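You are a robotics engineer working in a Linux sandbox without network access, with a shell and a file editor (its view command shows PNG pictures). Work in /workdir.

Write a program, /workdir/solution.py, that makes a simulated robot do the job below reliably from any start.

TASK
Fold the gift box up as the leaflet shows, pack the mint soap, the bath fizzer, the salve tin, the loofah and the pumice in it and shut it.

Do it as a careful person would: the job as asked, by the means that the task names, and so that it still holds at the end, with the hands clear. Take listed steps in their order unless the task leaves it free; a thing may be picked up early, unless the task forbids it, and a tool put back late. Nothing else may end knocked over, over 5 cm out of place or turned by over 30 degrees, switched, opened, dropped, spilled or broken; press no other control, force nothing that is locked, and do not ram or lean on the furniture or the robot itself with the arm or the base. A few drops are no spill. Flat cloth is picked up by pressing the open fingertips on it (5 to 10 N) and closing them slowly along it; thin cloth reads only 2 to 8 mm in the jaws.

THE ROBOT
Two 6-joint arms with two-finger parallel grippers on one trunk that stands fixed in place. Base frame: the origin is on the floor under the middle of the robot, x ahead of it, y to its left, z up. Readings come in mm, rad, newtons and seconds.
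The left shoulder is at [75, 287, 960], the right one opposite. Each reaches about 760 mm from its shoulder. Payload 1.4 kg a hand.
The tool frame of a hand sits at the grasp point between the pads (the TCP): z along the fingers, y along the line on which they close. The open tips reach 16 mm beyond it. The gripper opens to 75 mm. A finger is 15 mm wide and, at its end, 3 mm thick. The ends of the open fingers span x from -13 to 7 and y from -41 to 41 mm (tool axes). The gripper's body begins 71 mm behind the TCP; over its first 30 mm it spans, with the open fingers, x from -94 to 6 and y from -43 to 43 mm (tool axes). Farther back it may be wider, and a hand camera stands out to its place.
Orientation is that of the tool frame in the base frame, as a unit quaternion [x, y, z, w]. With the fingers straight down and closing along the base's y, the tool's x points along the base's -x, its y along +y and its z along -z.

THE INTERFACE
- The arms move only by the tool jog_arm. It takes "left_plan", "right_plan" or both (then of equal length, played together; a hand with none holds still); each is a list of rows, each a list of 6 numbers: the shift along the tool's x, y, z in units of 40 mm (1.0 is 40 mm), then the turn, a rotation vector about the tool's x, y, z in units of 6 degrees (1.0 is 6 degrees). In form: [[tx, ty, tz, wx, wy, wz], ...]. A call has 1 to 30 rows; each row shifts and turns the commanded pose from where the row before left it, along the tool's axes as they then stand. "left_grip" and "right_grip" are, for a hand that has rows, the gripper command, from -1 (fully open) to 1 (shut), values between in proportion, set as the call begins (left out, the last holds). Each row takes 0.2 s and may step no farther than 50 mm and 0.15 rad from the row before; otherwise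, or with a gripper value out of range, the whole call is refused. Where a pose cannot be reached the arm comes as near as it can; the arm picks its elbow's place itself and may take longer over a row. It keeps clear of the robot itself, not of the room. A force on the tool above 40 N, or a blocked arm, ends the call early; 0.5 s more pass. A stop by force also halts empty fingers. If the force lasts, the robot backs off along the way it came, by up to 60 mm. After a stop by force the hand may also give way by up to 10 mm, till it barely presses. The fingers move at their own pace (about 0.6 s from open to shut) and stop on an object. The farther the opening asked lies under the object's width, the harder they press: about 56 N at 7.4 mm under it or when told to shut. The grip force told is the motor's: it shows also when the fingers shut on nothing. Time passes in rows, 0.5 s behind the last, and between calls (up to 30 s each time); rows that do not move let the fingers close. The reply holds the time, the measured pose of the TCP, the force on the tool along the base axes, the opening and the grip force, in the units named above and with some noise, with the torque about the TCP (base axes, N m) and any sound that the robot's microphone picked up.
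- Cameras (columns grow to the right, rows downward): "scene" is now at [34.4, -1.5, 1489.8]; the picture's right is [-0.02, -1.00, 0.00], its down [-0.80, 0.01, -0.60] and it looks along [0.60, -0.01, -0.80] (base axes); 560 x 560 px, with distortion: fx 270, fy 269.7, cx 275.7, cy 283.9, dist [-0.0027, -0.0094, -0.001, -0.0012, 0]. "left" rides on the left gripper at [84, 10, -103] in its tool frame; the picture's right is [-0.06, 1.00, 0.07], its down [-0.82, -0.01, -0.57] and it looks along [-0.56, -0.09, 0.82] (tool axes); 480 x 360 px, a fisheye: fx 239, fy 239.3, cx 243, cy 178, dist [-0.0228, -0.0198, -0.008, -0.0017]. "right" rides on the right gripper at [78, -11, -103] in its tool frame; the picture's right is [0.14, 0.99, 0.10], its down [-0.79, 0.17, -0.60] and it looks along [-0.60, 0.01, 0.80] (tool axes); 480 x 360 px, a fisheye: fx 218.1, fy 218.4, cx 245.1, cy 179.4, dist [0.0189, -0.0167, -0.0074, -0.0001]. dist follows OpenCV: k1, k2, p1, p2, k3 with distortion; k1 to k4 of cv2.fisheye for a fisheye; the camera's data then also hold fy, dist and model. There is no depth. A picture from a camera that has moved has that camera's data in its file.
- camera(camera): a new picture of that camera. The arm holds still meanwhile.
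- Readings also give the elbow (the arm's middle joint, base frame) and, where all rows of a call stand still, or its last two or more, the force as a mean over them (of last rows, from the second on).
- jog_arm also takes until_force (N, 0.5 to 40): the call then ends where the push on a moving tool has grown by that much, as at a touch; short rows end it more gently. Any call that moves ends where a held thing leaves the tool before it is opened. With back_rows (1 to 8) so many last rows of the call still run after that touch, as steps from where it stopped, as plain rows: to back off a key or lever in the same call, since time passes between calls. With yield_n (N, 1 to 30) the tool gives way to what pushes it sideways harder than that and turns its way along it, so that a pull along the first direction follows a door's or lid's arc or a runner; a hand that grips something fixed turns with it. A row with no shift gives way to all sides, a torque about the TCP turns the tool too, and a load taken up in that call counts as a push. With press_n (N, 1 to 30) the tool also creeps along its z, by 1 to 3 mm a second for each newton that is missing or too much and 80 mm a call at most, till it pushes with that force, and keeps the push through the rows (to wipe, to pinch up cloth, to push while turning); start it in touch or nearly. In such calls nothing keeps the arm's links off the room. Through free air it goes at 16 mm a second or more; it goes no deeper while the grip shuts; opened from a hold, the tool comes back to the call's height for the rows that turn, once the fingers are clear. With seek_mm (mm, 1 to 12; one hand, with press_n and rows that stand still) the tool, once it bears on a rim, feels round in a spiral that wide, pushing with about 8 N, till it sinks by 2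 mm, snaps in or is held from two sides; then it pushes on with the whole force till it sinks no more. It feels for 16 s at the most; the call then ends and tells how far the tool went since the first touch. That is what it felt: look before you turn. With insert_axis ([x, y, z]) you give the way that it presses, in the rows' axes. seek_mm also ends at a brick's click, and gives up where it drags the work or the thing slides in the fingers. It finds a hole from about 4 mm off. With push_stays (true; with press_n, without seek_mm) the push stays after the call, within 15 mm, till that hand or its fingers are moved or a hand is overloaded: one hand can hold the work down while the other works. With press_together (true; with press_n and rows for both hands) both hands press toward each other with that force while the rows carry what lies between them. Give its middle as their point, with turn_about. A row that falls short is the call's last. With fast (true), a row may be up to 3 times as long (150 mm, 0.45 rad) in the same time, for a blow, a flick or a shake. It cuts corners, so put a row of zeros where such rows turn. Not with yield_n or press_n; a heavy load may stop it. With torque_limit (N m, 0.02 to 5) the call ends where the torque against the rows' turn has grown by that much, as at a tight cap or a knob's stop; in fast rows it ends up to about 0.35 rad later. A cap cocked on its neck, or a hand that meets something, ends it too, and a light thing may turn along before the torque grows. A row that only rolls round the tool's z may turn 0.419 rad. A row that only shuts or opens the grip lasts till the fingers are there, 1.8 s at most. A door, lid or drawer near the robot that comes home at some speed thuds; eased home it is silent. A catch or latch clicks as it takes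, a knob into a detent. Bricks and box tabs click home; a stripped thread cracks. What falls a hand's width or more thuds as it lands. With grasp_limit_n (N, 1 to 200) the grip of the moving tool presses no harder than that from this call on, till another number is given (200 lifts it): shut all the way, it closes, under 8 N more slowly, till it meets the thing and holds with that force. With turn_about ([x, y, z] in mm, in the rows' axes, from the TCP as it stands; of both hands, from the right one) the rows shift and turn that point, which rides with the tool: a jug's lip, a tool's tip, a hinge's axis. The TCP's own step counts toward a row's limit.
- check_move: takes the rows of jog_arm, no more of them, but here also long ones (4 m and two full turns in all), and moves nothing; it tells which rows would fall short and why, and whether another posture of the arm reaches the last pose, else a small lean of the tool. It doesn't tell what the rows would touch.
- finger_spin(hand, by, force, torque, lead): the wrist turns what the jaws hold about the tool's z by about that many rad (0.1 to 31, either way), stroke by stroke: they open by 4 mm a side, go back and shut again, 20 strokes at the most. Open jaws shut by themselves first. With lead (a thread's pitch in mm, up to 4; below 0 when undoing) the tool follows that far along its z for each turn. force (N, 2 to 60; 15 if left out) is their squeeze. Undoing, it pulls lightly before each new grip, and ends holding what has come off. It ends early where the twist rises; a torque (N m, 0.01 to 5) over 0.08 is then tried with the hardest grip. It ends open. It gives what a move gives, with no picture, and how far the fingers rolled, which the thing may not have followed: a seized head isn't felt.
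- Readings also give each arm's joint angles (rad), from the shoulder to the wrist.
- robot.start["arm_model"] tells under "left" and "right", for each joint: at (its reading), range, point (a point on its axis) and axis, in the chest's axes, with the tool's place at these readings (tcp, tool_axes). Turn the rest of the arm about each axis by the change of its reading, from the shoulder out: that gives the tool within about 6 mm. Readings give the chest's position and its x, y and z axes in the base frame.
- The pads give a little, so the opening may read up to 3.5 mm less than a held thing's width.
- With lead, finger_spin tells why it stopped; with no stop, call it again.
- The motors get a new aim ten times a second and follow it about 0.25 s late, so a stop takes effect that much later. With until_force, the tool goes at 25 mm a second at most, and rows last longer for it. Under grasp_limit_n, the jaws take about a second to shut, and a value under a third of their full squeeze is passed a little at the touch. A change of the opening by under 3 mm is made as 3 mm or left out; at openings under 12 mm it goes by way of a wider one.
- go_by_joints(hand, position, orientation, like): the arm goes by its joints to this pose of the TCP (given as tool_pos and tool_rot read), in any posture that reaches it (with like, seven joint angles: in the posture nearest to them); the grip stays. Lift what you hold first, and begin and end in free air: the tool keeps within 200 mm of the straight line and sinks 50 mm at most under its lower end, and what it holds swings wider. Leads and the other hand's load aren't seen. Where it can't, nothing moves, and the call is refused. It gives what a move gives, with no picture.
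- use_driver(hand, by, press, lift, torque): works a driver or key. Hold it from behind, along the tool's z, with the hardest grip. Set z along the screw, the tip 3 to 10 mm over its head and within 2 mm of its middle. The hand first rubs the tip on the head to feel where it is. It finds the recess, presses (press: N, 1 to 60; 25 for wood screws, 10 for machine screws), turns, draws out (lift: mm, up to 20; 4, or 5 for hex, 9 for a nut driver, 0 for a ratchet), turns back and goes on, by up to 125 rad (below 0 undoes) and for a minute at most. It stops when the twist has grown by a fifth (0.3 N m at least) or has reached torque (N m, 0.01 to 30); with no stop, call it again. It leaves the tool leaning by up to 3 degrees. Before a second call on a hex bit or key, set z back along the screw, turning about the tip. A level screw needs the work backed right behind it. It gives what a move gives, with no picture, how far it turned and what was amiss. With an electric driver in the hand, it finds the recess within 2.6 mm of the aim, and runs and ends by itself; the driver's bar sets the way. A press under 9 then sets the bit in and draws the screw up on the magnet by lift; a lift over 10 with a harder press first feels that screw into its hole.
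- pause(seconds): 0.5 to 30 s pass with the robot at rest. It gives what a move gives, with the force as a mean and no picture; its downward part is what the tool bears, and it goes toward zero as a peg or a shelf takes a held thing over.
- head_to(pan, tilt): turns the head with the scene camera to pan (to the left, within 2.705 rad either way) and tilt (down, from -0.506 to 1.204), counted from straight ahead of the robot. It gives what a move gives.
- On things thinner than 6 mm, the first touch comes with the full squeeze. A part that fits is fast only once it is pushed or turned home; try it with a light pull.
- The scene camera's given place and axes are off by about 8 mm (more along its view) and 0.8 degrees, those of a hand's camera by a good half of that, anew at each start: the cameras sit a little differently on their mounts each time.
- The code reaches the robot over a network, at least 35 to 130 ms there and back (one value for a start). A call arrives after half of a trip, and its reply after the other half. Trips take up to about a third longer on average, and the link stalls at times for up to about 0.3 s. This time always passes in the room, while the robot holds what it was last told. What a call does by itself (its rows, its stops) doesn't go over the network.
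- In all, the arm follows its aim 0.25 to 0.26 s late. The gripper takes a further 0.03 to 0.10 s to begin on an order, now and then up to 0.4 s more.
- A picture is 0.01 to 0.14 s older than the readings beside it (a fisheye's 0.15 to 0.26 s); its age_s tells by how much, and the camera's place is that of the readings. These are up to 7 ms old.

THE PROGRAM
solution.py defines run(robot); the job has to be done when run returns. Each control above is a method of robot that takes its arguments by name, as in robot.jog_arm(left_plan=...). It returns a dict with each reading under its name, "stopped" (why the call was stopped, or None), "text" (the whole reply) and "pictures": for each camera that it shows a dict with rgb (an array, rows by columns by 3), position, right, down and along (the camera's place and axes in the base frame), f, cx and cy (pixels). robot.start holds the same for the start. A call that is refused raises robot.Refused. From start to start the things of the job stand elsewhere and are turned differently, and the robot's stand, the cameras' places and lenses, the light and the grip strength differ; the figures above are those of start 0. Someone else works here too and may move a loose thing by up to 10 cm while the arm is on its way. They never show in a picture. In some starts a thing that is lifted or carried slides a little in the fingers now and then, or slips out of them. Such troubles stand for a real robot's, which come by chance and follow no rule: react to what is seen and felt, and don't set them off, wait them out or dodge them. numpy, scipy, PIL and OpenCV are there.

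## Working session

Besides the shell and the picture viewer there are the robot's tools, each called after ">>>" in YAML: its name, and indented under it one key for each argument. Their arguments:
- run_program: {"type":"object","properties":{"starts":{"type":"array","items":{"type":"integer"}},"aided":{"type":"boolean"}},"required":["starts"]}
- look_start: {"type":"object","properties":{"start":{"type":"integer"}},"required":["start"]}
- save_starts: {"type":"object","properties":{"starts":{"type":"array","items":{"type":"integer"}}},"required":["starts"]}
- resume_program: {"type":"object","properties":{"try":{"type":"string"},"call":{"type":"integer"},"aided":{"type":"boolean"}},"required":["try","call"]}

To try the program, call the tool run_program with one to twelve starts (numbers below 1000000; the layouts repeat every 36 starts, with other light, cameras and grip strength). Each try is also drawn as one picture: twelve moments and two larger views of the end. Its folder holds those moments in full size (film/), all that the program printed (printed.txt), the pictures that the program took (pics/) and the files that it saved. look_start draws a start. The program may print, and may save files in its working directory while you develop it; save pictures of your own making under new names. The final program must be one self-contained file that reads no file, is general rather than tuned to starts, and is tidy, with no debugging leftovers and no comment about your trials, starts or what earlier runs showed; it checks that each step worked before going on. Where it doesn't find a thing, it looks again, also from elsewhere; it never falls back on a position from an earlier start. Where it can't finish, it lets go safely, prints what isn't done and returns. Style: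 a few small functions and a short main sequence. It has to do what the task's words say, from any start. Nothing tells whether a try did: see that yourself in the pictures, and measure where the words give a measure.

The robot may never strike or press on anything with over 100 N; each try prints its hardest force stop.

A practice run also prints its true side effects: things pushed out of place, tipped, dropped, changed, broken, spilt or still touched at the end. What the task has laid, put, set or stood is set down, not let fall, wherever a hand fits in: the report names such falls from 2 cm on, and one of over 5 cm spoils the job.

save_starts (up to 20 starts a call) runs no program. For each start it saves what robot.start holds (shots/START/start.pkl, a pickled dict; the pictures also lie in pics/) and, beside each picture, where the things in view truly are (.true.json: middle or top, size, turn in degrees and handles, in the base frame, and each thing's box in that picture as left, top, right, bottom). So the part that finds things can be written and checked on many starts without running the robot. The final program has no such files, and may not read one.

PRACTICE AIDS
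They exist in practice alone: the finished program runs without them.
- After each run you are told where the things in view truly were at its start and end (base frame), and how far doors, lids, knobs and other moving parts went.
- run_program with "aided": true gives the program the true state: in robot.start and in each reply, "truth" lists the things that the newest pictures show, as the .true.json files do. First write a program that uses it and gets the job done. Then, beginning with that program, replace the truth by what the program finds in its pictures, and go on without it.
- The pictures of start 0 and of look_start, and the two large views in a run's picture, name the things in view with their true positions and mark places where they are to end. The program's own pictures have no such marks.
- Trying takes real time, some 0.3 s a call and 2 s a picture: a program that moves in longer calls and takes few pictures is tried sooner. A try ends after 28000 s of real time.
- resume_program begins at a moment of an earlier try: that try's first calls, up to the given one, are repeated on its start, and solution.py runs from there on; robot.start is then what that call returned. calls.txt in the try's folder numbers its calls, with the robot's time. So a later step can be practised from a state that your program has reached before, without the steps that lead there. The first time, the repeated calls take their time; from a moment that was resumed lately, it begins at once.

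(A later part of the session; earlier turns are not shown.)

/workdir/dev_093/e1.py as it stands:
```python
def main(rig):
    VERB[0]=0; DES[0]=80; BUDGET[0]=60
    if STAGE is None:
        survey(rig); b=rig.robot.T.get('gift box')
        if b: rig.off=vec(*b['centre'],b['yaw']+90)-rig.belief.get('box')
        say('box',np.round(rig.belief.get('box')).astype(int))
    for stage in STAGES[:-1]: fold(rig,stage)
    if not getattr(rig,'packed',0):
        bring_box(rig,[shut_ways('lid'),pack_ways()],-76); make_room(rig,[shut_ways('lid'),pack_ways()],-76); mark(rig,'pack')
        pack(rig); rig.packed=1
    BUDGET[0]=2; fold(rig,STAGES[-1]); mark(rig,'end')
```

```bash
cd /workdir && cat dev/kin.py dev/rig.py
```

```text
import re
from collections import Counter, namedtuple
from contextlib import suppress
from copy import deepcopy
from functools import partial
from itertools import product

import cv2
import numpy as np
from numpy.lib.stride_tricks import sliding_window_view
from scipy.optimize import least_squares
from scipy.spatial.transform import Rotation as Rot

SIDE = {"left": 1.0, "right": -1.0}
OTHER = {"left": "right", "right": "left"}
JOINT_RANGE = np.array([[-2.583, 3.019], [-1.536, 2.059], [0.035, 3.054],
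                        [-1.536, 1.536], [0.035, 3.107], [-2.059, 2.059]])
UPPER_ARM, FOREARM, FOREARM_BEND = 264.0, np.hypot(245, 60), np.arctan2(60, 245)
HAND_PARTS = np.array([[84, 0, -104, 30], [30, 0, -135, 22], [-44, 0, -122, 36], [-44, 0, -166, 42], [-15, 0, -30, 24],
                       [-78, 28, -88, 20], [-78, -28, -88, 20], [-10, 28, -88, 20], [-10, -28, -88, 20]], float)
BODY_CORNERS = np.array([[-94, 43, -71], [-94, -43, -71]], float)
ARM_RADII = np.r_[65, 60, 50, 45, 45, 48, 45, HAND_PARTS[:, 3]]
SHOULDER = {hand: np.array([60, 300 * side, 960]) for hand, side in SIDE.items()}
WRIST = np.array([44.0, 0, 166.3])
STIFFNESS = np.array([80, 80, 80, 10, 10, 10]) * 1000.0
PLATE_FRONT, PLATE_TOP = 165.0, 900.0
DOWN = np.diag([-1.0, 1.0, -1.0])


def vec(*values):
    return np.array(values, float)


def unit(v):
    return np.asarray(v, float) / np.linalg.norm(v)


def sin(degrees):
    return np.sin(np.radians(degrees))


def cos(degrees):
    return np.cos(np.radians(degrees))


def turn(axis, degrees):
    """Rotation matrix about a named axis or a vector."""
    axis = np.eye(3)["xyz".index(axis)] if isinstance(axis, str) else unit(axis)
    return cv2.Rodrigues(axis * np.radians(degrees))[0]


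def joints_for(hand, p, R):
    """The six joint angles that put the tool at a pose (or at each of many), or stretch the arm toward it."""
    side = SIDE[hand]
    x, y, z = np.moveaxis(p - R @ WRIST - SHOULDER[hand], -1, 0)
    azimuth = np.arctan2(y, x)
    c, s = np.cos(azimuth)[..., None], np.sin(azimuth)[..., None]
    ahead, aside = c * R[..., 0, :] + s * R[..., 1, :], c * R[..., 1, :] - s * R[..., 0, :]
    pitch = np.arctan2(-R[..., 2, 2], ahead[..., 2])
    yaw, roll = np.arcsin(np.clip(aside[..., 2], -1, 1)), np.arctan2(aside[..., 0], aside[..., 1])
    out, up = np.hypot(x, y) - 20 - 74 * np.cos(pitch), z + 74 * np.sin(pitch)
    cosine = (out ** 2 + up ** 2 - UPPER_ARM ** 2 - FOREARM ** 2) / (2 * UPPER_ARM * FOREARM)
    bend = np.arccos(np.clip(cosine, -1, 1))
    shoulder = np.arctan2(out, up) - np.arctan2(FOREARM * np.sin(bend), UPPER_ARM + FOREARM * np.cos(bend))
    elbow = bend + FOREARM_BEND - np.maximum(cosine - 1, 0)
    return np.stack([-side * azimuth, shoulder, elbow, pitch - shoulder - elbow + np.pi / 2,
                     np.pi / 2 + side * yaw, -side * roll], -1)


def arm_balls(hand, p, R):
    """The middles of balls that cover the forearm and the hand."""
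    q = np.moveaxis(joints_for(hand, p, R), -1, 0)[..., None]
    fore, pitch, swing = q[1] + q[2] - FOREARM_BEND, q[1] + q[2] + q[3] - np.pi / 2, -SIDE[hand] * q[0]
    along, motor = FOREARM * vec(0, 0.2, 0.4, 0.6, 0.8, 1, 1), vec(0, 0, 0, 0, 0, 0, 92)
    out = 20 + UPPER_ARM * np.sin(q[1]) + along * np.sin(fore) + motor * np.cos(pitch - 0.74)
    up = UPPER_ARM * np.cos(q[1]) + along * np.cos(fore) - motor * np.sin(pitch - 0.74)
    forearm = np.stack([out * np.cos(swing), out * np.sin(swing), up], -1) + SHOULDER[hand]
    return np.concatenate([forearm, HAND_PARTS[:, :3] @ np.swapaxes(R, -1, -2) + p[..., None, :]], -2)


def off_plate(hand, p, R):
    """How far the arm's parts keep from the robot's own mounting plate."""
    balls = np.concatenate([arm_balls(hand, p, R), BODY_CORNERS @ np.swapaxes(R, -1, -2) + p[..., None, :]], -2)
    return np.maximum(balls[..., 0] - PLATE_FRONT, balls[..., 2] - PLATE_TOP) - np.r_[ARM_RADII, 10, 10]


def gap(one, other):
    """The clearance between the balls of two arms."""
    apart = np.linalg.norm(one[..., None, :] - other[..., None, :, :], axis=-1)
    return (apart - ARM_RADII[:, None] - ARM_RADII).min((-1, -2))


def pose_for(hand, q):
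    """The tool's pose at six joint angles, or at each of many sets."""
    side, q = SIDE[hand], q.T
    fore, pitch, swing = q[1] + q[2] - FOREARM_BEND, q[1] + q[2] + q[3] - np.pi / 2, -side * q[0]
    out = 20 + UPPER_ARM * np.sin(q[1]) + FOREARM * np.sin(fore) + 74 * np.cos(pitch)
    up = UPPER_ARM * np.cos(q[1]) + FOREARM * np.cos(fore) - 74 * np.sin(pitch)
    R = Rot.from_euler("ZYZ", vec(swing, pitch, side * (q[4] - np.pi / 2)).T)
    R = (R * Rot.from_euler("XY", vec(-side * q[5], 0 * pitch + np.pi / 2).T)).as_matrix()
    return SHOULDER[hand] + vec(out * np.cos(swing), out * np.sin(swing), up).T + R @ WRIST, R


def flexed(hand, q, force, point=vec(0, 0, 0), torque=vec(0, 0, 0)):
    """The joint angles to ask of the soft arm so that, held at q, a point of its tool pushes with a force."""
    (p, R), work = pose_for(hand, q), []
    for step in np.eye(6) * 1e-5:
        p1, R1 = pose_for(hand, q + step)
        swing = Rot.from_matrix(R1 @ np.swapaxes(R, -1, -2)).as_rotvec()
        work.append(((p1 - p + (R1 - R) @ point) * force + swing * torque).sum(-1))
    return q + np.transpose(work) / 1e-5 / STIFFNESS


TIP = vec(0, 0, 16)
OPEN, SHUT = 75.0, 0.0
GAZES = [(0.2, 1.1), (0.7, 1.0), (-0.3, 1.0)]


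def hand_turn(yaw=0.0, ahead=0.0, aside=0.0):
    """A tool orientation: fingers down, then leant ahead and to the left, then turned about the vertical."""
    return turn("z", yaw) @ turn("x", aside) @ turn("y", -ahead) @ DOWN


class Aim:
    """Where a point of the tool is to be, how the tool is turned there and the force it is to push with."""

    def __init__(self, place, R, force=(0, 0, 0), point=TIP):
        self.place, self.R, self.force, self.point = vec(*place), R, vec(*force), vec(*point)

    def within(self, R, p):
        return Aim(R @ self.place + p, R @ self.R, R @ self.force, self.point)

    def pose(self, R, p):
        """The tool's pose for this aim in a frame, or in each of many."""
        return R @ (self.place - self.R @ self.point) + p, R @ self.R

    def shifted(self, *shift):
        return Aim(self.place + shift, self.R, self.force, self.point)

    def pressing(self, force):
        return Aim(self.place, self.R, (0, 0, -force), self.point)

    def toward(self, other, share):
        place = self.place + self.R @ (other.point - self.point)
        swing = Rot.from_rotvec(share * Rot.from_matrix(other.R @ self.R.T).as_rotvec()).as_matrix()
        return Aim(place + share * (other.place - place), swing @ self.R,
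                   self.force + share * (other.force - self.force), other.point)


class Stopped(Exception):
    """A motion could not be carried through."""


class Unfinished(Exception):
    """The job cannot go on."""


class Rig:
    """The robot, moved by true places and forces."""

    def __init__(self, robot):
        self.robot, self.reading, self.belief = robot, robot.start, Belief()
        self.command, self.aim, self.asked = {}, {}, dict.fromkeys(SIDE, OPEN)
        self.trim = {hand: np.zeros(6) for hand in SIDE}
        self.heard, self.tries, self.packed = "", Counter(), []
        self.table, self.gaze, self.doubted = None, None, False
        for hand in SIDE:
            self.take_over(hand)

    def read_pose(self, hand):
        return vec(*self.reading[hand + "_tool_pos"]), Rot.from_quat(self.reading[hand + "_tool_rot"]).as_matrix()

    def joints(self, hand):
        return joints_for(hand, *self.read_pose(hand))

    def opening(self, hand):
        return self.reading[hand + "_gripper_width"]

    def take_over(self, hand):
        """Go on from where the arm stands."""
        push = -vec(*self.reading[hand + "_ft_force"])
        loaded = np.linalg.norm(push) > 6
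        self.command[hand] = self.felt_command(hand) if loaded else self.read_pose(hand)
        self.aim[hand] = Aim(*self.belief.tool(hand, self.joints(hand)), push * loaded, (0, 0, 0))

    def felt_command(self, hand):
        """The pose that the motors are pulling toward, going by their torques."""
        force, torque = (-vec(*self.reading[hand + key]) for key in ("_ft_force", "_wrist_torque"))
        return pose_for(hand, flexed(hand, self.joints(hand), force, torque=1000 * torque))

    def joints_at(self, hand, aim):
        return self.belief.joints(hand, *aim.pose(*BASE))

    def eased(self, hand, aim):
        """The aim with its orientation changed as little as the arm needs to get there."""
        def turned(x):
            return cv2.Rodrigues(x)[0] @ aim.R

        def faults(x):
            left = self.belief.margins(hand, aim.place - turned(x) @ aim.point, turned(x))
            return np.r_[x * vec(3, 3, 2), np.minimum(left - 5, 0)]

        if not faults(np.zeros(3)).any():
            return aim
        return Aim(aim.place, turned(least_squares(faults, np.zeros(3), x_scale=0.2, max_nfev=60).x), aim.force, aim.point)

    def command_for(self, hand, aim):
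        """The pose to command so that the soft arm, held at the aim, pushes with its force."""
        q = self.joints_at(hand, aim)
        if aim.force.any():
            q = flexed(hand, q, aim.force, aim.point)
        return pose_for(hand, np.clip(q + self.trim[hand], JOINT_RANGE[:, 0] + 0.03, JOINT_RANGE[:, 1] - 0.03))

    def row_to(self, hand, aim):
        (p, R), (to_p, to_R) = self.command[hand], self.command_for(hand, aim)
        shift, swing = R.T @ (to_p - p), Rot.from_matrix(R.T @ to_R).as_rotvec()
        shift, swing = shift / max(1, np.linalg.norm(shift) / 48), swing / max(1, np.linalg.norm(swing) / 0.148)
        self.command[hand] = (p + R @ shift, R @ Rot.from_rotvec(swing).as_matrix())
        return np.r_[shift / 40, np.degrees(swing) / 6].tolist()

    def row_count(self, hand, aim, speed):
        (p, R), (to_p, to_R) = self.command[hand], self.command_for(hand, aim)
        return max(np.linalg.norm(to_p - p) / (0.2 * speed), Rot.from_matrix(R.T @ to_R).magnitude() / min(0.12, speed / 650))

    def move(self, paths, speed=150, grip=None, frame=None, **options):
        """Lead the hands through their aims (in the box's frame), in step; tells whether nothing stopped them."""
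        frame = frame or self.belief.box()
        plans, stages = {hand: [] for hand in paths}, []
        for stage, aims in enumerate(zip(*paths.values())):
            goals = {hand: self.eased(hand, aim.within(*frame)) for hand, aim in zip(paths, aims)}
            count = int(max(self.row_count(hand, goal, speed) for hand, goal in goals.items())) + 1
            stages += [stage] * count
            for hand, goal in goals.items():
                plans[hand] += [self.row_to(hand, self.aim[hand].toward(goal, (k + 1) / count)) for k in range(count)]
                self.aim[hand] = goal
        for hand, opening in (grip or {}).items():
            options.update(self.grip_order(hand, opening))
        for first in range(0, len(stages), 30):
            part = {hand + "_plan": rows[first:first + 30] for hand, rows in plans.items()}
            if not self.note(self.robot.jog_arm(**part, **options)):
                row = re.search(r"row (\d+)", self.reading["stopped"] or "")
                rest = row and {hand: aims[stages[first + int(row[1]) - 1]:] for hand, aims in paths.items()}
                return bool(rest) and self.move(rest, speed, None, frame, **options)
        return True

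    def grip_order(self, hand, opening):
        self.asked[hand] = opening
        return {hand + "_grip": float(np.clip(1 - 2 * opening / OPEN, -1, 1))}

    def note(self, reading):
        """Take in a reply; tells whether the robot still holds the poses that it was sent to."""
        self.reading = reading
        self.heard += str(reading.get("heard", ""))
        lost = [hand for hand in SIDE
                if reading["stopped"] or hand + " hand out of reach" in reading["text"] or self.gave_up_push(hand)]
        for hand in lost:
            self.take_over(hand)
        harmless = any(f"({hand} hand): the held thing left" in str(reading["stopped"]) and self.asked[hand] > 10 for hand in SIDE)
        if reading["stopped"] and not harmless:
            raise Stopped(reading["stopped"])
        return not lost

    def gave_up_push(self, hand):
        asked, felt = np.linalg.norm(self.aim[hand].force), np.linalg.norm(self.reading[hand + "_ft_force"])
        return asked > 15 and felt < 5 and np.linalg.norm(self.read_pose(hand)[0] - self.command[hand][0]) > 25

    def go(self, hand, *aims, grip=None, **options):
        return self.move({hand: aims}, grip=None if grip is None else {hand: grip}, **options)

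    def travel(self, hand, aim, frame=None, **options):
        """Go to an aim through free air, turning the wrist the way that its joints allow."""
        start, goal = self.aim[hand], self.eased(hand, aim.within(*(frame or self.belief.box())))
        q, to_q = (joints_for(hand, a.place - a.R @ a.point, a.R) for a in (start, goal))
        shares = np.linspace(0, 1, int(np.abs(to_q - q).max() / 0.5) + 2)[1:-1]
        way = [Aim(start.toward(goal, k).place, pose_for(hand, q + k * (to_q - q))[1], point=goal.point) for k in shares]
        return self.go(hand, *way, goal, frame=BASE, **options)

    def park(self, hand):
        if np.linalg.norm(self.aim[hand].place - PARK[hand].place) > 5:
            self.travel(hand, PARK[hand], BASE, speed=220)

    def stay(self, hand, **options):
        return self.go(hand, self.aim[hand], frame=BASE, **options)

    def pause(self, seconds):
        self.note(self.robot.pause(seconds=seconds))

    def grip(self, hand, opening, limit=200):
        """Set the fingers and wait for them."""
        self.note(self.robot.jog_arm(**{hand + "_plan": [[0.0] * 6]}, **self.grip_order(hand, opening), grasp_limit_n=limit))

    def check(self, hand, least, most):
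        """Make sure that the fingers hold something of such a width."""
        if not least <= self.opening(hand) <= most:
            raise Stopped("the fingers missed")

    def lag(self, hand):
        """What is left of a hand's way to its aim, in the box's axes."""
        p, R = self.belief.tool(hand, self.joints(hand))
        return (self.aim[hand].place - p - R @ self.aim[hand].point) @ self.belief.box()[0]

    def arrived(self, hand, within):
        return np.linalg.norm(self.lag(hand)) < within

    def check_place(self, hand, within):
        if not self.arrived(hand, within):
            raise Stopped("something is in the way")

    def feel_floor(self, hand):
        """Learn the table's height from a fingertip that is pressing on the card."""
        q, point = self.joints(hand), self.aim[hand].point

        def height(x):
            p, R = self.belief.tool(hand, q, x)
            return (p + R @ point - self.belief.box(x)[1])[2:]

        self.belief.loosen(hand + " foot", (0, 0, 0.7))
        if not self.belief.observe(height, CARD / 2, 1.2) and height(None)[0] < -15:
            raise Stopped("the card gave way")

    def clicked(self):
        return "click" in self.heard

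    def resync(self, hand):
        """In free air: make sure that the robot's commanded pose is the one on record."""
        p, R = self.command[hand]
        try:
            self.note(self.robot.go_by_joints(hand=hand, position=p.tolist(), like=self.reading[hand + "_joint angles"],
                                              orientation=Rot.from_matrix(R).as_quat().tolist()))
        except self.robot.Refused:
            pass

    def settle(self, hand, within=1.5, keep=False):
        """Work off what friction and loads leave between a hand and its aim; with keep, later moves allow for it too."""
        for _ in range(5):
            goal, q = self.joints_at(hand, self.aim[hand]), self.joints(hand)
            if np.linalg.norm(pose_for(hand, goal)[0] - pose_for(hand, q)[0]) < within:
                break
            self.trim[hand] = np.clip(self.trim[hand] + 0.8 * (goal - q), -0.1, 0.1)
            self.stay(hand)
        self.trim[hand] *= keep

    def picture(self, camera):
        self.pause(0.5)
        picture = self.robot.camera(camera=camera)["pictures"][camera]
        if camera not in SIDE:
            return View(camera, picture)
        view = View(camera, picture, self.read_pose(camera), self.opening(camera))
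        self.belief.reset(camera + " play", 0, PLAY)
        if self.opening(camera) > 70:
            self.belief.see_fingers(view, self.opening(camera))
        return view

    def expect(self, folds):
        self.belief.expect(folds)

    def look(self, hand):
        """Place the box finely by a hand's camera; tells whether it was recognised."""
        self.belief.loosen("box", (3, 3, 0, 1))
        return self.belief.see_box(self.picture(hand), 0.55) >= 0.55

    def overview(self, outcomes=({},), lost=False):
        """Take the hands out of the way and find the box from the head, folded as one of some outcomes; gives the picture."""
        for hand in SIDE:
            self.park(hand)
        for pan, tilt in GAZES:
            if (pan, tilt) != self.gaze:
                self.gaze = pan, tilt
                self.note(self.robot.head_to(pan=pan, tilt=tilt))
            view = self.picture("scene")
            matches = [find_box(self.belief, view, folds, lost) for folds in outcomes]
            share, belief = max(matches, key=lambda match: match[0] + 0.06 * (match is matches[0]))
            if share >= 0.5:
                self.belief = belief
                return view
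            for name, angle in self.belief.folds().items():
                self.belief.loosen(name, 6 * (angle > 5))
        raise Unfinished("the box is not to be seen")

    def approach(self, hand, aim, opening=OPEN):
        """Come to where a motion begins and see from there how the box lies now."""
        self.travel(hand, aim, grip=opening, speed=220, grasp_limit_n=200)
        self.resync(hand)
        if not self.look(hand) and not self.doubted:
            self.doubted = True
            raise Stopped("the box is not where it was")

    def review(self, close, folds, *others):
        """After a motion, see from the head and in a close picture how the box lies.

        folds gives the likely (angle, spread) of the panels that were worked on; others are less likely outcomes.
        """
        self.doubted = False
        far = self.overview((folds, *others))
        finer = deepcopy(self.belief)
        finer.loosen("box", (5, 5, 0, 1.5))
        finer.expect({} if others else folds)
        if finer.see_box(close) >= 0.5:
            self.belief = finer
        for name, (angle, spread) in folds.items():
            if "ear" in name and spread > 10:
                self.belief.reset(name, ear_angle(self.belief, (close, far), name, angle), 3)

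    def let_go(self):
        """Open the fingers a little and draw the hands back and up."""
        for hand in SIDE:
            aim = self.aim[hand]
            self.trim[hand] *= 0
            if np.linalg.norm(aim.place - PARK[hand].place) > 60:
                self.grip(hand, self.opening(hand) + 20)
                self.go(hand, Aim(aim.place, aim.R, point=aim.point).shifted(*(vec(0, 0, 60) - 40 * aim.R[:, 2])), frame=BASE)


BASE = (np.eye(3), np.zeros(3))
PARK = {"left": Aim((250, 560, 940), DOWN), "right": Aim((280, -480, 940), DOWN)}
```

```bash
cd /workdir && dev/T 100_5 413-422; dev/T 100_25 430-436; cat dev/L dev/T dev/e1.py dev/mk.py
```

```text
416 r -181,-45,14 d 2,-1,3 F -4,-1,2 w75  [2 2 0] -0.6
417 r -120,-45,68 d -38,-5,-26 F -10,0,-4 w75 front=29 top=4 inner=3 
418 r -80,-45,78 d -80,-6,-34 F -21,-1,-4 w51  
420 l 49,16,94 d -2,0,-3 F -1,0,-2 w20 front=18 top=1 inner=1 [70 33 0] 11.4
422 r -87,-67,171 d -2,1,-1 F -5,-2,0 w70  
432 r -181,-45,14 d 1,1,2 F 0,0,1 w75  [1 3 0] -0.1
433 r -120,-45,68 d -42,-5,-23 F -11,1,-5 w75 front=28 inner=3 
434 r -80,-45,78 d -80,-8,-28 F -17,0,-5 w51 top=4 [3 4 0] 0.9
436 l 49,19,94 d -1,2,-3 F -1,1,-2 w20 front=22 top=1 inner=1 [62 19 0] 5.9
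#!/usr/bin/env python3
import sys,glob,re
for d in sorted(glob.glob('/workdir/runs/*'))[-int(sys.argv[1]):]:
    s=open(d+'/log.txt').read(); s=re.sub(r' +',' ',s).replace('[ ','[').replace('left','L').replace('right','R').replace('; the commanded pose is now the measured one','')
    if len(sys.argv)<3:
        s=re.sub(r'!! (\d+) row \d+ \(. hand\): the held thing L the tool; the comman\w*',r'!\1',s); s=re.sub(r'hand out of reach, approached as far as the arm can row \d+ \(row \d+:','OOR',s); s=re.sub(r' \w[fb]e=-[\d/-]+','',s)
        s=re.sub(r'\n\d+ (lift|scoop|bend) \w (-?\d+ )?\w+ > (\w+=[\d/]+) (?=\n)',r' \3',s); s=re.sub(r'\n\d+ carry \w+ (\[[-\d ]+\]) >( \w+=[89]\d(/9\d)?)* (?=\n)',r' \1',s); s=re.sub(r' \d+x\d+ y\d+ s[\d.]+| y\d+','',s)
        s=re.sub(r'\n\d+ take . \[[-\d ]+\] lean\d+ (\w+) \[-?\d -?\d \d+\] put \[[-\d ]+\] \[-?\d -?\d -\d\]',r'\1',s); s=re.sub(r'\n\d+ tuck . \w+ \d+ > (\w+=[789]\d)(/\d+)? (?=\n| \[)',r' \1',s); s=s.replace('\n== mark','==')
    print('#####',d.split('/')[-1],s)
#!/usr/bin/env python3
import sys,pickle,glob,numpy as np
r=sys.argv[1].split('_'); T=pickle.load(open(glob.glob('/workdir/runs/%03d_start%s/trace.pkl'%(int(r[0]),r[1]))[0],'rb'))
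A=lambda k:''.join(w[0] for w in k.split()) if ' ' in k else k
I=lambda v:','.join('%.0f'%x for x in np.round(v)+0.0)
last={}; lb=''
for e in T:
    ch={k:v for k,v in e['folds'].items() if abs(v-last.get(k,0))>1.5}; last.update(ch)
    if any(int(a.split('-')[0])<=e['n']<=int(a.split('-')[-1]) for a in sys.argv[2:]):
        b=' '.join(e['box'].split())
        print(e['n'],e['h'][0],I(e['aim']),'d',I(e['pos']-e['aim']),'F',I(e['F']),'w%.0f'%e['w'],' '.join('%s=%.0f'%(A(k),v) for k,v in ch.items()),b if b[:-2]!=lb[:-2] else ''); lb=b or lb
def main(rig):
    VERB[0]=0; DES[0]=80; BUDGET[0]=60
    if STAGE is None:
        persist(rig,survey); b=rig.robot.T.get('gift box')
        if b: rig.off=vec(*b['centre'],b['yaw']+90)-rig.belief.get('box')
        say('box',np.round(rig.belief.get('box')).astype(int))
    for stage in FOLDING: persist(rig,partial(fold,stage=stage))
    if len(rig.packed)<5:
        mark(rig,'pack'); persist(rig,fill)
    BUDGET[0]=3; persist(rig,partial(fold,stage=SHUTTING)); mark(rig,'end')
import zlib,sys,pickle,base64,glob,os
exp=sys.argv[1]; res='None'; st='None'
if len(sys.argv)>2:
    run=glob.glob(f'/workdir/runs/{int(sys.argv[2].split("_")[0]):03d}_start{sys.argv[2].split("_")[1] if "_" in sys.argv[2] else "*"}')[0]; m=pickle.load(open(run+'/marks.pkl','rb'))[sys.argv[3]]
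    res=repr(base64.b64encode(zlib.compress(pickle.dumps(m)))); st=repr(sys.argv[3]); print(os.path.basename(run),'call',m['n'])
parts=[p for p in ('kin','vis','find','rig','plan','job','pack','main','dbg') if os.path.exists(f'/workdir/dev/{p}.py')]
open('/workdir/solution.py','w').write(''.join(open(f'/workdir/dev/{p}.py').read() for p in parts)+f'RESUME={res}\nSTAGE={st}\n'+open(f'/workdir/dev/{exp}.py').read())
```

```bash
cd /workdir && cat dev/dbg.py; cat dev/F dev/P; ls runs/100_start5 runs/100_start5/film; sed -n '405,425p' runs/100_start5/calls.txt | cut -c1-200
```

```text
import zlib, traceback, pickle, copy, base64, time
np.set_printoptions(precision=1,suppress=True,linewidth=200)
SHORT={'front wall':'front','wall top':'top','inner wall':'inner','back wall':'back','lid flap':'flap','left lid wing':'left wing','right lid wing':'right wing'}
ABBR=lambda k:''.join(w[0] for w in k.split()) if ' ' in k else k
class Spy:
    def __init__(s,robot): s.r=robot; s.Refused=robot.Refused; s.T={}; s.cur={}; s.n=0; s.snd=[]; s.start=s.note(robot.start)
    def note(s,r):
        s.cur={t['name']:t for t in r.get('truth',[])}; s.T.update(s.cur)
        for k,v in r.items():
            if 'out of reach' in k or (k=='stopped' and v): say('  !!',s.n,k if k!='stopped' else '',str(v).replace('stopped in ','')[:62],nl='')
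            if 'sound' in k or 'hear' in k: say('~~',s.n,v,nl='')
        return r
    def __getattr__(s,k):
        def f(**kw):
            r=getattr(s.r,k)(**kw); s.n+=1; return s.note(r)
        return f
LOG=[]; DES=[15]; LAST={}
def say(*a,nl='\n'):
    with open('log.txt','a') as f: print(nl+str(a[0]),*a[1:],file=f,end=' ')
def tfolds(T):
    return {SHORT.get(k[9:],k[9:]):t['now'] for k,t in T.items() if 'now' in t}
def tbox(rig):
    b=rig.robot.cur.get('gift box')
    if not b: return ''
    R,p=rig.belief.box(); d=np.round(R.T@(vec(*b['centre'])-p-vec(0,0,1.5))).astype(int)
    return f"{d} {((b['yaw']+90-rig.belief.get('box')[3]+180)%360-180) if 'yaw' in b else 99:.1f}"+(f" tilt{b['tilt']}" if b.get('tilt') else '')
def newbox(rig):
    t=tbox(rig); o=LAST.get('box'); LAST['box']=t or o; return '' if t==o else t
def sh(rig,h=None,tag=''):
    R,p=rig.belief.box(); o=[]
    for h in ([h] if h else SIDE):
        o+=[h[0],np.round(R.T@(rig.aim[h].place-p)).astype(int),np.round(rig.where(h)).astype(int),'F',np.round(R.T@rig.reading[h+'_ft_force']).astype(int),f'w{rig.opening(h):.0f}','L',np.round(np.degrees(np.arcsin((R.T@rig.belief.tool(h,rig.joints(h))[1])[:2,2]))).astype(int)]
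    o+=[f'DESYNC{h[0]}{d:.0f}' for h in SIDE for d in [np.linalg.norm(rig.felt_command(h)[0]-rig.command[h][0])] if d>DES[0]]
    g=gap(*[arm_balls(h,*rig.read_pose(h)) for h in SIDE]); o+=[f'gap{g:.0f}'] if g<25 else []
    say(rig.robot.n,tag,*o,'|',newbox(rig),' '.join(f'{ABBR(k)}={v:.1f}' if abs(v)<10 else f'{ABBR(k)}={v:.0f}' for k,v in sorted(tfolds(rig.robot.cur).items()) if abs(v-LAST.get(k,0))>.7)); LAST.update({k:v for k,v in tfolds(rig.robot.cur).items() if abs(v-LAST.get(k,0))>.7})
_see=Belief.see_box; _pic=Rig.picture; _move=Rig.move
SEE=[0.6]; TRACE=[]; RIG=[]; VERB=[1]
def picture(rig,cam):
    v=_pic(rig,cam); LOG.append(dict(n=rig.robot.n,name=cam,pic=v.lens,tool=rig.read_pose(cam) if cam in SIDE else None,before=(rig.belief.mean.copy(),rig.belief.cov.copy()),truth=dict(rig.robot.cur),T=dict(rig.robot.T),off=getattr(rig,'off',None),where=[f.name for f in traceback.extract_stack()[-7:-1]],q={h:rig.joints(h) for h in SIDE},w={h:rig.opening(h) for h in SIDE})); v.index=len(LOG)-1; return v
def see_box(b,view,*a,**k):
    LOG[view.index].setdefault('fits',[]).append((b.mean.copy(),b.cov.copy())); LOG[view.index]['before']=LOG[view.index]['fits'][0]
    r=_see(b,view,*a,**k); LOG[view.index]['after']=b.mean.copy(); LOG[view.index].setdefault('shares',[]).append(r)
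    if r<SEE[0] and view.index and len(LOG[view.index]['shares'])==1: say(f'<{view.name[0]}#{view.index}:{100*r:.0f}>',nl='')
    return r
def where(self, hand, point=None):
    (p, R), (box_R, box_p) = self.belief.tool(hand, self.joints(hand)), self.belief.box()
    return box_R.T @ (p + R @ (self.aim[hand].point if point is None else vec(*point)) - box_p)
Rig.where=where
def move(rig,paths,*a,**k):
    r=_move(rig,paths,*a,**k)
    R,p=rig.belief.box()
    for h in paths: TRACE.append(dict(n=rig.robot.n,h=h,at=[(f.name,f.line) for f in traceback.extract_stack()[-5:-1] if f.name not in('go','move','travel')][-1],aim=R.T@(rig.aim[h].place-p),pos=rig.where(h),F=R.T@rig.reading[h+'_ft_force'],push=R.T@rig.aim[h].force,w=rig.opening(h),folds=tfolds(rig.robot.T),box=tbox(rig)))
    if VERB[0]: sh(rig,list(paths)[0] if len(paths)==1 else None)
    return r
Belief.see_box=see_box; Rig.picture=picture; Rig.move=move
MARKS={}
def mark(rig,name,loud=1):
    rig.reading=rig.robot.pause(seconds=0.5)
    MARKS[name]=copy.deepcopy(dict({k:v for k,v in rig.__dict__.items() if k not in('tries','robot','reading','belief','aim','table','packed')},packed=[t.__dict__ for t in rig.packed],table=rig.table and {k:np.asarray(v).clip(-120,127).astype(np.int8) if k!='board' else v for k,v in rig.table.__dict__.items()},n=rig.robot.n,T=rig.robot.T,belief=rig.belief.__dict__,aim={h:a.__dict__ for h,a in rig.aim.items()}))
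    if loud: say('== mark',name,rig.robot.n,f"t={rig.reading['time_s']:.0f}")
def begin(robot):
    rig=Rig(Spy(robot)); RIG[:]=[rig]
    if RESUME:
        m=pickle.loads(zlib.decompress(base64.b64decode(RESUME))); rig.robot.n=m.pop('n'); rig.robot.T=m.pop('T'); rig.belief.__dict__.update(m.pop('belief')); rig.aim={h:Aim(**a) for h,a in m.pop('aim').items()}; t=m.pop('table'); rig.table=Table.__new__(Table); rig.table.__dict__.update({k:v.astype(float) for k,v in (t or {}).items()}); rig.packed=[Treat(**t) for t in m.pop('packed',[]) or []] if not isinstance(m.get('packed'),int) else [Treat((0,0,0),0,40,40)]*5*m.pop('packed'); rig.__dict__.update(m)
    return rig
def run(robot):
    rig=begin(robot)
    try: main(rig)
    except (Unfinished,SystemError) as e: say('END',e)
    except Exception: say(traceback.format_exc()[-700:])
    finally:
        pickle.dump(LOG,open('log.pkl','wb')); pickle.dump(TRACE,open('trace.pkl','wb')); pickle.dump(MARKS,open('marks.pkl','wb'))
_perform=perform; _carry=carry; _pause=Rig.pause; _recover=recover; _review=Rig.review; _transfer=transfer; _fold=fold
def recover(rig,*a):
    import sys
    say('RECOVER',str(sys.exc_info()[1])[:25]); _recover(rig,*a); say(changes(rig),nl='')
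def carry(rig,hand,side,grip,station):
    mark(rig,str(rig.robot.n+1),0); say(rig.robot.n,'carry',hand[0]+side[0],station.astype(int)); _carry(rig,hand,side,grip,station)
def told(way):
    def f(rig):
        if isinstance(rig,Rig):
            mark(rig,str(rig.robot.n+1),0)
            say(rig.robot.n,way.func.__name__.split('_')[0],*[ABBR(v) if k=='name' else v[0].upper() if k=='hand' else v for k,v in way.keywords.items() if k in('hand','name','yaw','lean') and (v!=0 or k=='yaw')])
        way(rig)
    f.func=way.func
    return f
def changes(rig,th=3,bel=1):
    B=rig.belief.folds(); T=tfolds(rig.robot.T); o=[]
    for k in FOLDS:
        t=T.get(k,0) if T else B[k]
        if abs(t-LAST.get(k,0))>th or bel and abs(B[k]-LAST.get('b'+k,0))>th:
            o.append(f'{ABBR(k)}={t:.0f}'+(f'/{B[k]:.0f}' if bel and abs(B[k]-t)>3.5 else '')); LAST[k]=t
            if bel: LAST['b'+k]=B[k]
    return ' '.join(o)
def review(rig,*a):
    _review(rig,*a); b=rig.robot.cur.get('gift box'); say('>',changes(rig),nl='')
    if b and hasattr(rig,'off'):
        d=vec(*b['centre'],b['yaw']+90)-rig.belief.get('box')-rig.off; d[3]=(d[3]+180)%360-180
        if np.hypot(*d[:2])>7 or abs(d[3])>3 or abs(d[2])>7: say('ERR',np.round(d).astype(int),nl='')
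        rig.off=rig.off+0.4*d
BUDGET=[999]
def perform(rig,name,steps,*a,**k):
    BUDGET[0]-=1
    if BUDGET[0]<0: raise SystemError('budget')
    return _perform(rig,name,[[told(w) for w in steps[0]],*steps[1:]],*a,**k)
def pause(rig,s):
    _pause(rig,s)
    if s>1 and VERB[0]: say('(',changes(rig,9,0),')',nl='')
Rig.pause=pause; Rig.review=review
ITEMS=('pumice','mint soap','loofah','salve tin','bath fizzer')
def nearest(rig,place):
    R,p=rig.belief.box(); c=[(np.linalg.norm((d:=R.T@(vec(*t['centre'])-p-rig.off[:3])-place)[:2]),n,d,t) for n,t in rig.robot.cur.items() if n in ITEMS]
    if not c: return ''
    _,n,d,t=min(c); return f"{n[:4]} {np.round(d).astype(int)} y{(t.get('yaw',0)-rig.belief.get('box')[3])%180:.0f}"+(f" tilt{t['tilt']}" if t.get('tilt') else '')
_si=slipped_in
def slipped_in(rig):
    r=_si(rig); say('slipped',[(np.round(t.place[:2]).astype(int),round(t.score,2),nearest(rig,t.place)) for t in r]); return r
def transfer(rig,t,hand,pick,put):
    say(rig.robot.n,'take',hand,np.round(t.place).astype(int),f'{t.length}x{t.width} y{t.heading%180:.0f} s{t.score:.2f} lean{np.degrees(np.arccos(-pick.R[2,2])):.0f}',nearest(rig,t.place))
    _transfer(rig,t,hand,pick,put); say('put',np.round(put.place[:2]).astype(int),nearest(rig,put.place)[4:],nl='')
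#!/usr/bin/env python3
import cv2,glob,sys,os
sys.path.insert(0,'/workdir/dev')
from mont import mont
run=sorted(glob.glob('/workdir/runs/*'))[-1] if sys.argv[1]=='-' else glob.glob(f'/workdir/runs/*{sys.argv[1]}*')[-1]
f=sorted(glob.glob(run+'/film/*')); ix=[int(a) for a in sys.argv[2:]]
print([os.path.basename(x)[:-4] for x in f])
im=[cv2.imread(f[i]) for i in ix]; h,w=im[0].shape[:2]
mont([i[int(h*.17):int(h*.62),int(w*.28):int(w*.68)] for i in im],min(3,len(ix)),'/tmp/a.png',1.8,[os.path.basename(f[i]) for i in ix])
#!/usr/bin/env python3
import cv2,glob,sys,os
sys.path.insert(0,'/workdir/dev')
from mont import mont
run=sorted(glob.glob('/workdir/runs/*'))[-1] if sys.argv[1]=='-' else glob.glob(f'/workdir/runs/*{sys.argv[1]}*')[-1]
f=sorted(glob.glob(run+'/pics/*.png')); ix=[int(a) for a in sys.argv[2:]]
if not ix: print([(i,os.path.basename(x)[:-4]) for i,x in enumerate(f)]); sys.exit()
im=[cv2.imread(f[i]) for i in ix]
mont([cv2.resize(i[170:350,160:400],(480,360),interpolation=cv2.INTER_CUBIC) if i.shape[0]==560 else i for i in im],min(3,len(ix)) if len(ix)!=4 else 2,'/tmp/a.png',1,[os.path.basename(f[i]) for i in ix])
runs/100_start5:
calls.txt
film
film.png
log.pkl
log.txt
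marks.pkl
pics
printed.txt
solution.py
trace.pkl

runs/100_start5/film:
00_0s.png
01_67s.png
02_148s.png
03_307s.png
04_454s.png
05_555s.png
06_702s.png
07_843s.png
08_979s.png
09_1093s.png
10_1187s.png
11_1244s.png
405 667.5 s pause
406 670.3 s jog_arm
407 671.1 s go_by_joints
408 672.2 s pause
409 672.3 s camera
410 674.4 s jog_arm
411 679.2 s jog_arm
412 680.6 s jog_arm
413 681.4 s go_by_joints
414 682.5 s pause
415 682.6 s camera
416 684.4 s jog_arm
417 686.4 s jog_arm
418 687.6 s jog_arm
419 688.6 s jog_arm
420 690.2 s jog_arm
421 691.2 s jog_arm
422 692.7 s jog_arm
423 695.5 s jog_arm
424 700.5 s jog_arm
425 701.6 s pause
```

```bash
cd /workdir && cat /tmp/h2.py; python3 /tmp/h2.py 97 | cut -c1-220
```

```text
exec(open('/workdir/dev/off.py').read())
I=lambda v:','.join('%.0f'%x for x in np.round(v)+0.0)
for d in sorted(glob.glob('/workdir/runs/*')):
    if int(d.split('/')[-1][:3])<int(sys.argv[1]) or not os.path.exists(d+'/trace.pkl'): continue
    T=pickle.load(open(d+'/trace.pkl','rb')); txt=open(d+'/log.txt').read()
    for m in re.finditer(r'\n(\d+) roll (\w \d+)([^\n]*)\n(.{7})',txt):
        n=int(m[1]); E=[e for e in T if n<e['n']<n+28 and e['at'][0] in('roll_front','raise_front','turn_inner_wall') and e['aim'][2]<94]
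        if 1: print(d.split('/')[-1].replace('start',''),m[2],' | '.join(I(e['pos']-e['aim'])+' f%.0f'%e['folds'].get('front',0) for e in E[1:]))
097_10 R 33 4,1,-1 f50 | 0,1,0 f83 | 1,0,2 f45 | -8,-1,0 f48 | -5,-2,-2 f90 | 8,-4,-4 f90 | 8,-4,4 f90
097_13 R 33 4,2,7 f53 | 0,2,5 f85 | 0,2,6 f45 | -11,1,3 f47 | 0,0,-2 f90 | 8,0,2 f90 | 9,-1,5 f90
097_15 R 22 6,1,4 f54 | 2,2,1 f86 | 2,-1,5 f47 | -6,-2,2 f51 | -3,2,-1 f90 | 2,1,2 f91 | 1,0,6 f90
098_16 R 33 7,-1,-2 f48 | -3,-1,-4 f75 | 0,1,3 f39 | -10,1,1 f44 | -29,-22,-34 f78 | -46,-27,-14 f76 | -32,-24,-4 f76
098_16 R 22 12,-2,2 f67 | -5,-2,-4 f88 | -10,-3,10 f39 | -33,-4,-2 f36 | -2,-5,21 f90
098_16 R 33 16,0,9 f66 | 2,0,2 f87 | 1,1,5 f50 | 0,-1,1 f56 | -3,-2,3 f91 | 6,-2,2 f91 | 7,-4,2 f89
098_18 R 33 9,1,4 f48 | -5,1,2 f72 | -2,-1,6 f35 | -9,-4,-3 f42
098_18 R 33 9,1,4 f48 | -5,1,2 f72 | -2,-1,6 f35 | -9,-4,-3 f42 | -30,-28,-38 f72 | -51,-21,-10 f66 | -40,-16,-3 f64
098_18 R 33 14,-1,7 f60 | -6,-2,-2 f76 | 0,0,6 f39 | -16,-1,-2 f40
098_18 R 33 14,-1,7 f60 | -6,-2,-2 f76 | 0,0,6 f39 | -16,-1,-2 f40 | -35,-25,-40 f73 | -52,-21,-10 f63 | -38,-17,-2 f63
098_18 R 33 
098_18 R 33 14,-4,-6 f60 | -5,-5,-5 f82 | 0,3,6 f44 | -10,2,4 f46 | -43,-2,-5 f73 | -46,-14,-12 f76 | -32,-14,-3 f78
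098_18 R 33 18,-2,4 f50 | 10,-1,5 f74 | 1,2,4 f45 | 6,-2,-3 f45
098_18 R 33 18,-2,4 f50 | 10,-1,5 f74 | 1,2,4 f45 | 6,-2,-3 f45 | -13,-7,6 f91
098_18 R 33 19,1,10 f53 | 11,2,7 f77 | 1,1,3 f46 | 7,-1,1 f46 | -14,-7,5 f91 | -29,-15,-9 f91 | -18,-11,-3 f91
098_18 R 33 18,0,10 f61 | -4,-1,0 f76 | 0,0,6 f51 | 4,-2,-1 f54 | -34,-27,-40 f72 | -51,-22,-12 f64 | -37,-18,-3 f65
098_19 R 22 5,0,4 f55 | 1,0,2 f86 | 2,-1,3 f46 | -8,-2,1 f50 | -4,1,-7 f87 | 1,0,-2 f88 | 2,-1,2 f89
098_4 R 22 6,1,4 f55 | 0,1,1 f85 | 2,-2,3 f46 | -11,-2,-1 f48 | -2,0,-6 f89 | 2,0,1 f89 | 2,-1,-2 f89
098_5 R 33 -38,-3,-17 f28 | -80,-4,-29 f28 | 1,-1,0 f18 | 8,0,-2 f18 | -20,-18,-29 f8 | -20,-15,-9 f3 | -15,-14,1 f4
098_5 R 33 
098_5 R 33 25,1,11 f10 | 20,2,8 f10 | 1,-1,0 f10 | 8,0,-2 f10 | -25,-13,-29 f6 | -24,-12,-8 f3 | -19,-11,2 f4
098_5 R 33 
098_5 R 33 -45,-7,-17 f16 | -20,0,-2 f14 | 1,0,0 f14 | 7,0,-1 f14 | -18,-13,-24 f12 | -17,-13,-8 f3 | -13,-11,1 f3
098_5 R 33 25,1,15 f9 | 21,0,10 f9 | 2,0,4 f9 | 8,1,2 f9 | -26,-12,-28 f8 | -24,-11,-8 f3 | -14,-9,2 f4
098_5 R 33 24,1,11 f9 | 19,0,5 f9 | 0,-1,-1 f9 | 6,-1,-2 f9 | -24,-14,-30 f5 | -24,-12,-9 f2 | -18,-12,0 f1
098_5 R 33 24,0,10 f8 | 19,0,5 f8 | -1,-1,-4 f8 | 6,-1,-2 f8 | -26,-13,-30 f5 | -25,-13,-9 f2 | -18,-12,0 f0
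098_5 R 33 
098_5 R 33 25,2,18 f7 | 21,1,14 f7 | 1,1,5 f7 | 8,0,4 f7 | -30,-16,-29 f7 | -25,-14,-8 f3 | -15,-11,2 f4
098_9 R 10 6,1,5 f53 | 1,2,3 f85 | 1,0,4 f45 | -5,-2,3 f51 | -1,-1,-3 f90 | 8,1,1 f90 | 9,1,5 f90
099_16 R 33 6,-1,-3 f52 | -1,-2,-3 f83 | 3,-1,3 f44 | 8,-1,0 f63 | -28,-2,7 f91
099_16 R 33 17,0,9 f67 | 4,0,2 f89 | 1,0,2 f50 | 11,-3,0 f65 | -3,-3,-5 f91 | 9,-2,-1 f91 | 8,-2,4 f90
099_18 R 33 6,0,3 f54 | 1,0,2 f86 | 1,0,4 f46
099_18 R 33 6,0,3 f54 | 1,0,2 f86 | 1,0,4 f46 | 10,-2,1 f65 | -4,-3,-2 f91 | 8,-4,-2 f90 | 8,-4,3 f89
099_20 R 22 -3,1,3 f47 | 3,1,3 f87 | 2,-1,3 f47 | 11,0,3 f65 | -1,-2,-4 f87 | 3,0,-1 f89 | 2,0,2 f89
099_21 R 33 3,4,5 f54 | 0,4,3 f85 | 2,0,3 f45 | 9,1,2 f65 | -3,-3,9 f93 | -3,1,37 f93 | 9,2,47 f92
099_21 R 22 17,5,11 f46 | 10,3,6 f62 | 1,0,3 f24 | 13,2,4 f30 | 22,2,21 f60
099_21 R 33 17,1,9 f46 | 11,1,6 f63 | 2,0,3 f26 | 13,-1,4 f29 | 23,-2,21 f59
099_21 R 22 18,1,10 f46 | 11,1,5 f63 | 2,-2,3 f26 | 15,2,4 f30 | 24,0,22 f58
099_21 R 22 18,1,9 f46 | 11,0,6 f62 | 1,-1,2 f27 | 15,0,5 f30 | 23,-1,22 f56
099_21 R 22 17,-1,9 f49 | 10,0,5 f64 | 0,-1,1 f26 | 13,1,4 f30 | 25,-3,20 f65
099_21 R 33 14,0,7 f45 | 10,0,5 f64 | 2,-1,2 f27 | 14,-1,4 f31 | 24,-2,20 f65
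099_21 R 33 17,2,9 f50 | 8,1,5 f66 | 0,0,1 f28 | 12,0,4 f31 | 24,-1,20 f67
099_21 R 22 17,1,10 f48 | 12,1,6 f65 | 1,-1,3 f26 | 15,1,4 f30 | 25,1,21 f62
099_21 R 22 17,0,9 f48 | 9,0,3 f66 | 1,-1,1 f28 | 15,0,5 f31 | 25,-2,20 f63
099_23 R 33 -33,-5,-21 f32 | -77,-8,-32 f29 | -1,-1,2 f19 | 15,-1,4 f19 | -23,-15,-29 f9
099_23 R 22 3,1,3 f52 | 1,2,1 f85 | 1,2,3 f46 | 9,-1,1 f64 | -6,2,-7 f88 | 3,-1,-3 f88 | 4,-2,3 f89
100_21 R 27 -14,0,-5 f42 | 5,1,4 f87 | 2,-1,3 f47 | 7,0,1 f64 | 7,0,6 f90 | 3,0,5 f91 | 0,0,-2 f90 | 3,0,2 f91 | 2,1,6 f90
100_24 R 27 -1,-2,1 f52 | 4,-1,3 f87 | 2,1,4 f47 | 6,-2,1 f62 | 8,-2,7 f90 | 4,-3,6 f91 | -4,0,-7 f86 | 2,-1,0 f88 | 2,-2,0 f89
100_25 R 33 -42,-5,-23 f28 | -80,-8,-28 f28
100_25 R 27 -6,-2,-1 f48 | 4,-1,3 f86 | 1,-1,3 f46 | 6,0,2 f62 | 7,-3,5 f90 | 4,-2,5 f91 | -2,0,-5 f86 | 3,-1,0 f88 | 3,-1,2 f89
100_26 R 20 -18,-7,-8 f38 | 1,-2,0 f84 | 2,2,1 f45 | 5,0,-3 f61 | 6,-1,2 f90 | 2,-2,2 f91 | -6,2,-8 f87 | 0,-2,-9 f88 | 2,-3,-2 f89
100_5 R 33 -38,-5,-26 f29 | -80,-6,-34 f29
100_5 R 33 -38,-4,-24 f29 | -80,-5,-33 f29
100_5 R 33 -36,-4,-26 f29 | -80,-4,-36 f29
100_5 R 33 -37,-4,-26 f30 | -80,-5,-36 f30
100_5 R 33 -37,-4,-27 f29 | -80,-5,-36 f29
100_5 R 33 -37,-4,-27 f30 | -80,-5,-37 f29
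100_5 R 33 -37,-4,-27 f30 | -80,-5,-36 f30
100_5 R 33 -37,-3,-27 f30 | -80,-4,-36 f29
100_5 R 33 -39,-4,-24 f29 | -80,-5,-33 f29
100_5 R 27 -39,-4,-24 f29 | -79,-5,-32 f26
100_52 R 20 -1,0,-4 f50 | 2,0,1 f85 | 3,1,3 f46 | 6,-1,-1 f62 | -2,-4,-4 f87 | 0,-5,1 f91 | -1,-4,-6 f90 | 5,-1,0 f90 | 8,-2,4 f90
```

```bash
cd /workdir && python3 -c "
import cv2
a=cv2.imread('runs/100_start5/film/06_702s.png'); print(a.shape)
b=cv2.imread('runs/100_start5/film.png'); print(b.shape)
h=b.shape[0]; c=b[int(h*0.58):]; cv2.imwrite('/tmp/a.png',c); print(c.shape)
"
```

```text
(400, 640, 3)
(1000, 1280, 3)
(420, 1280, 3)
```

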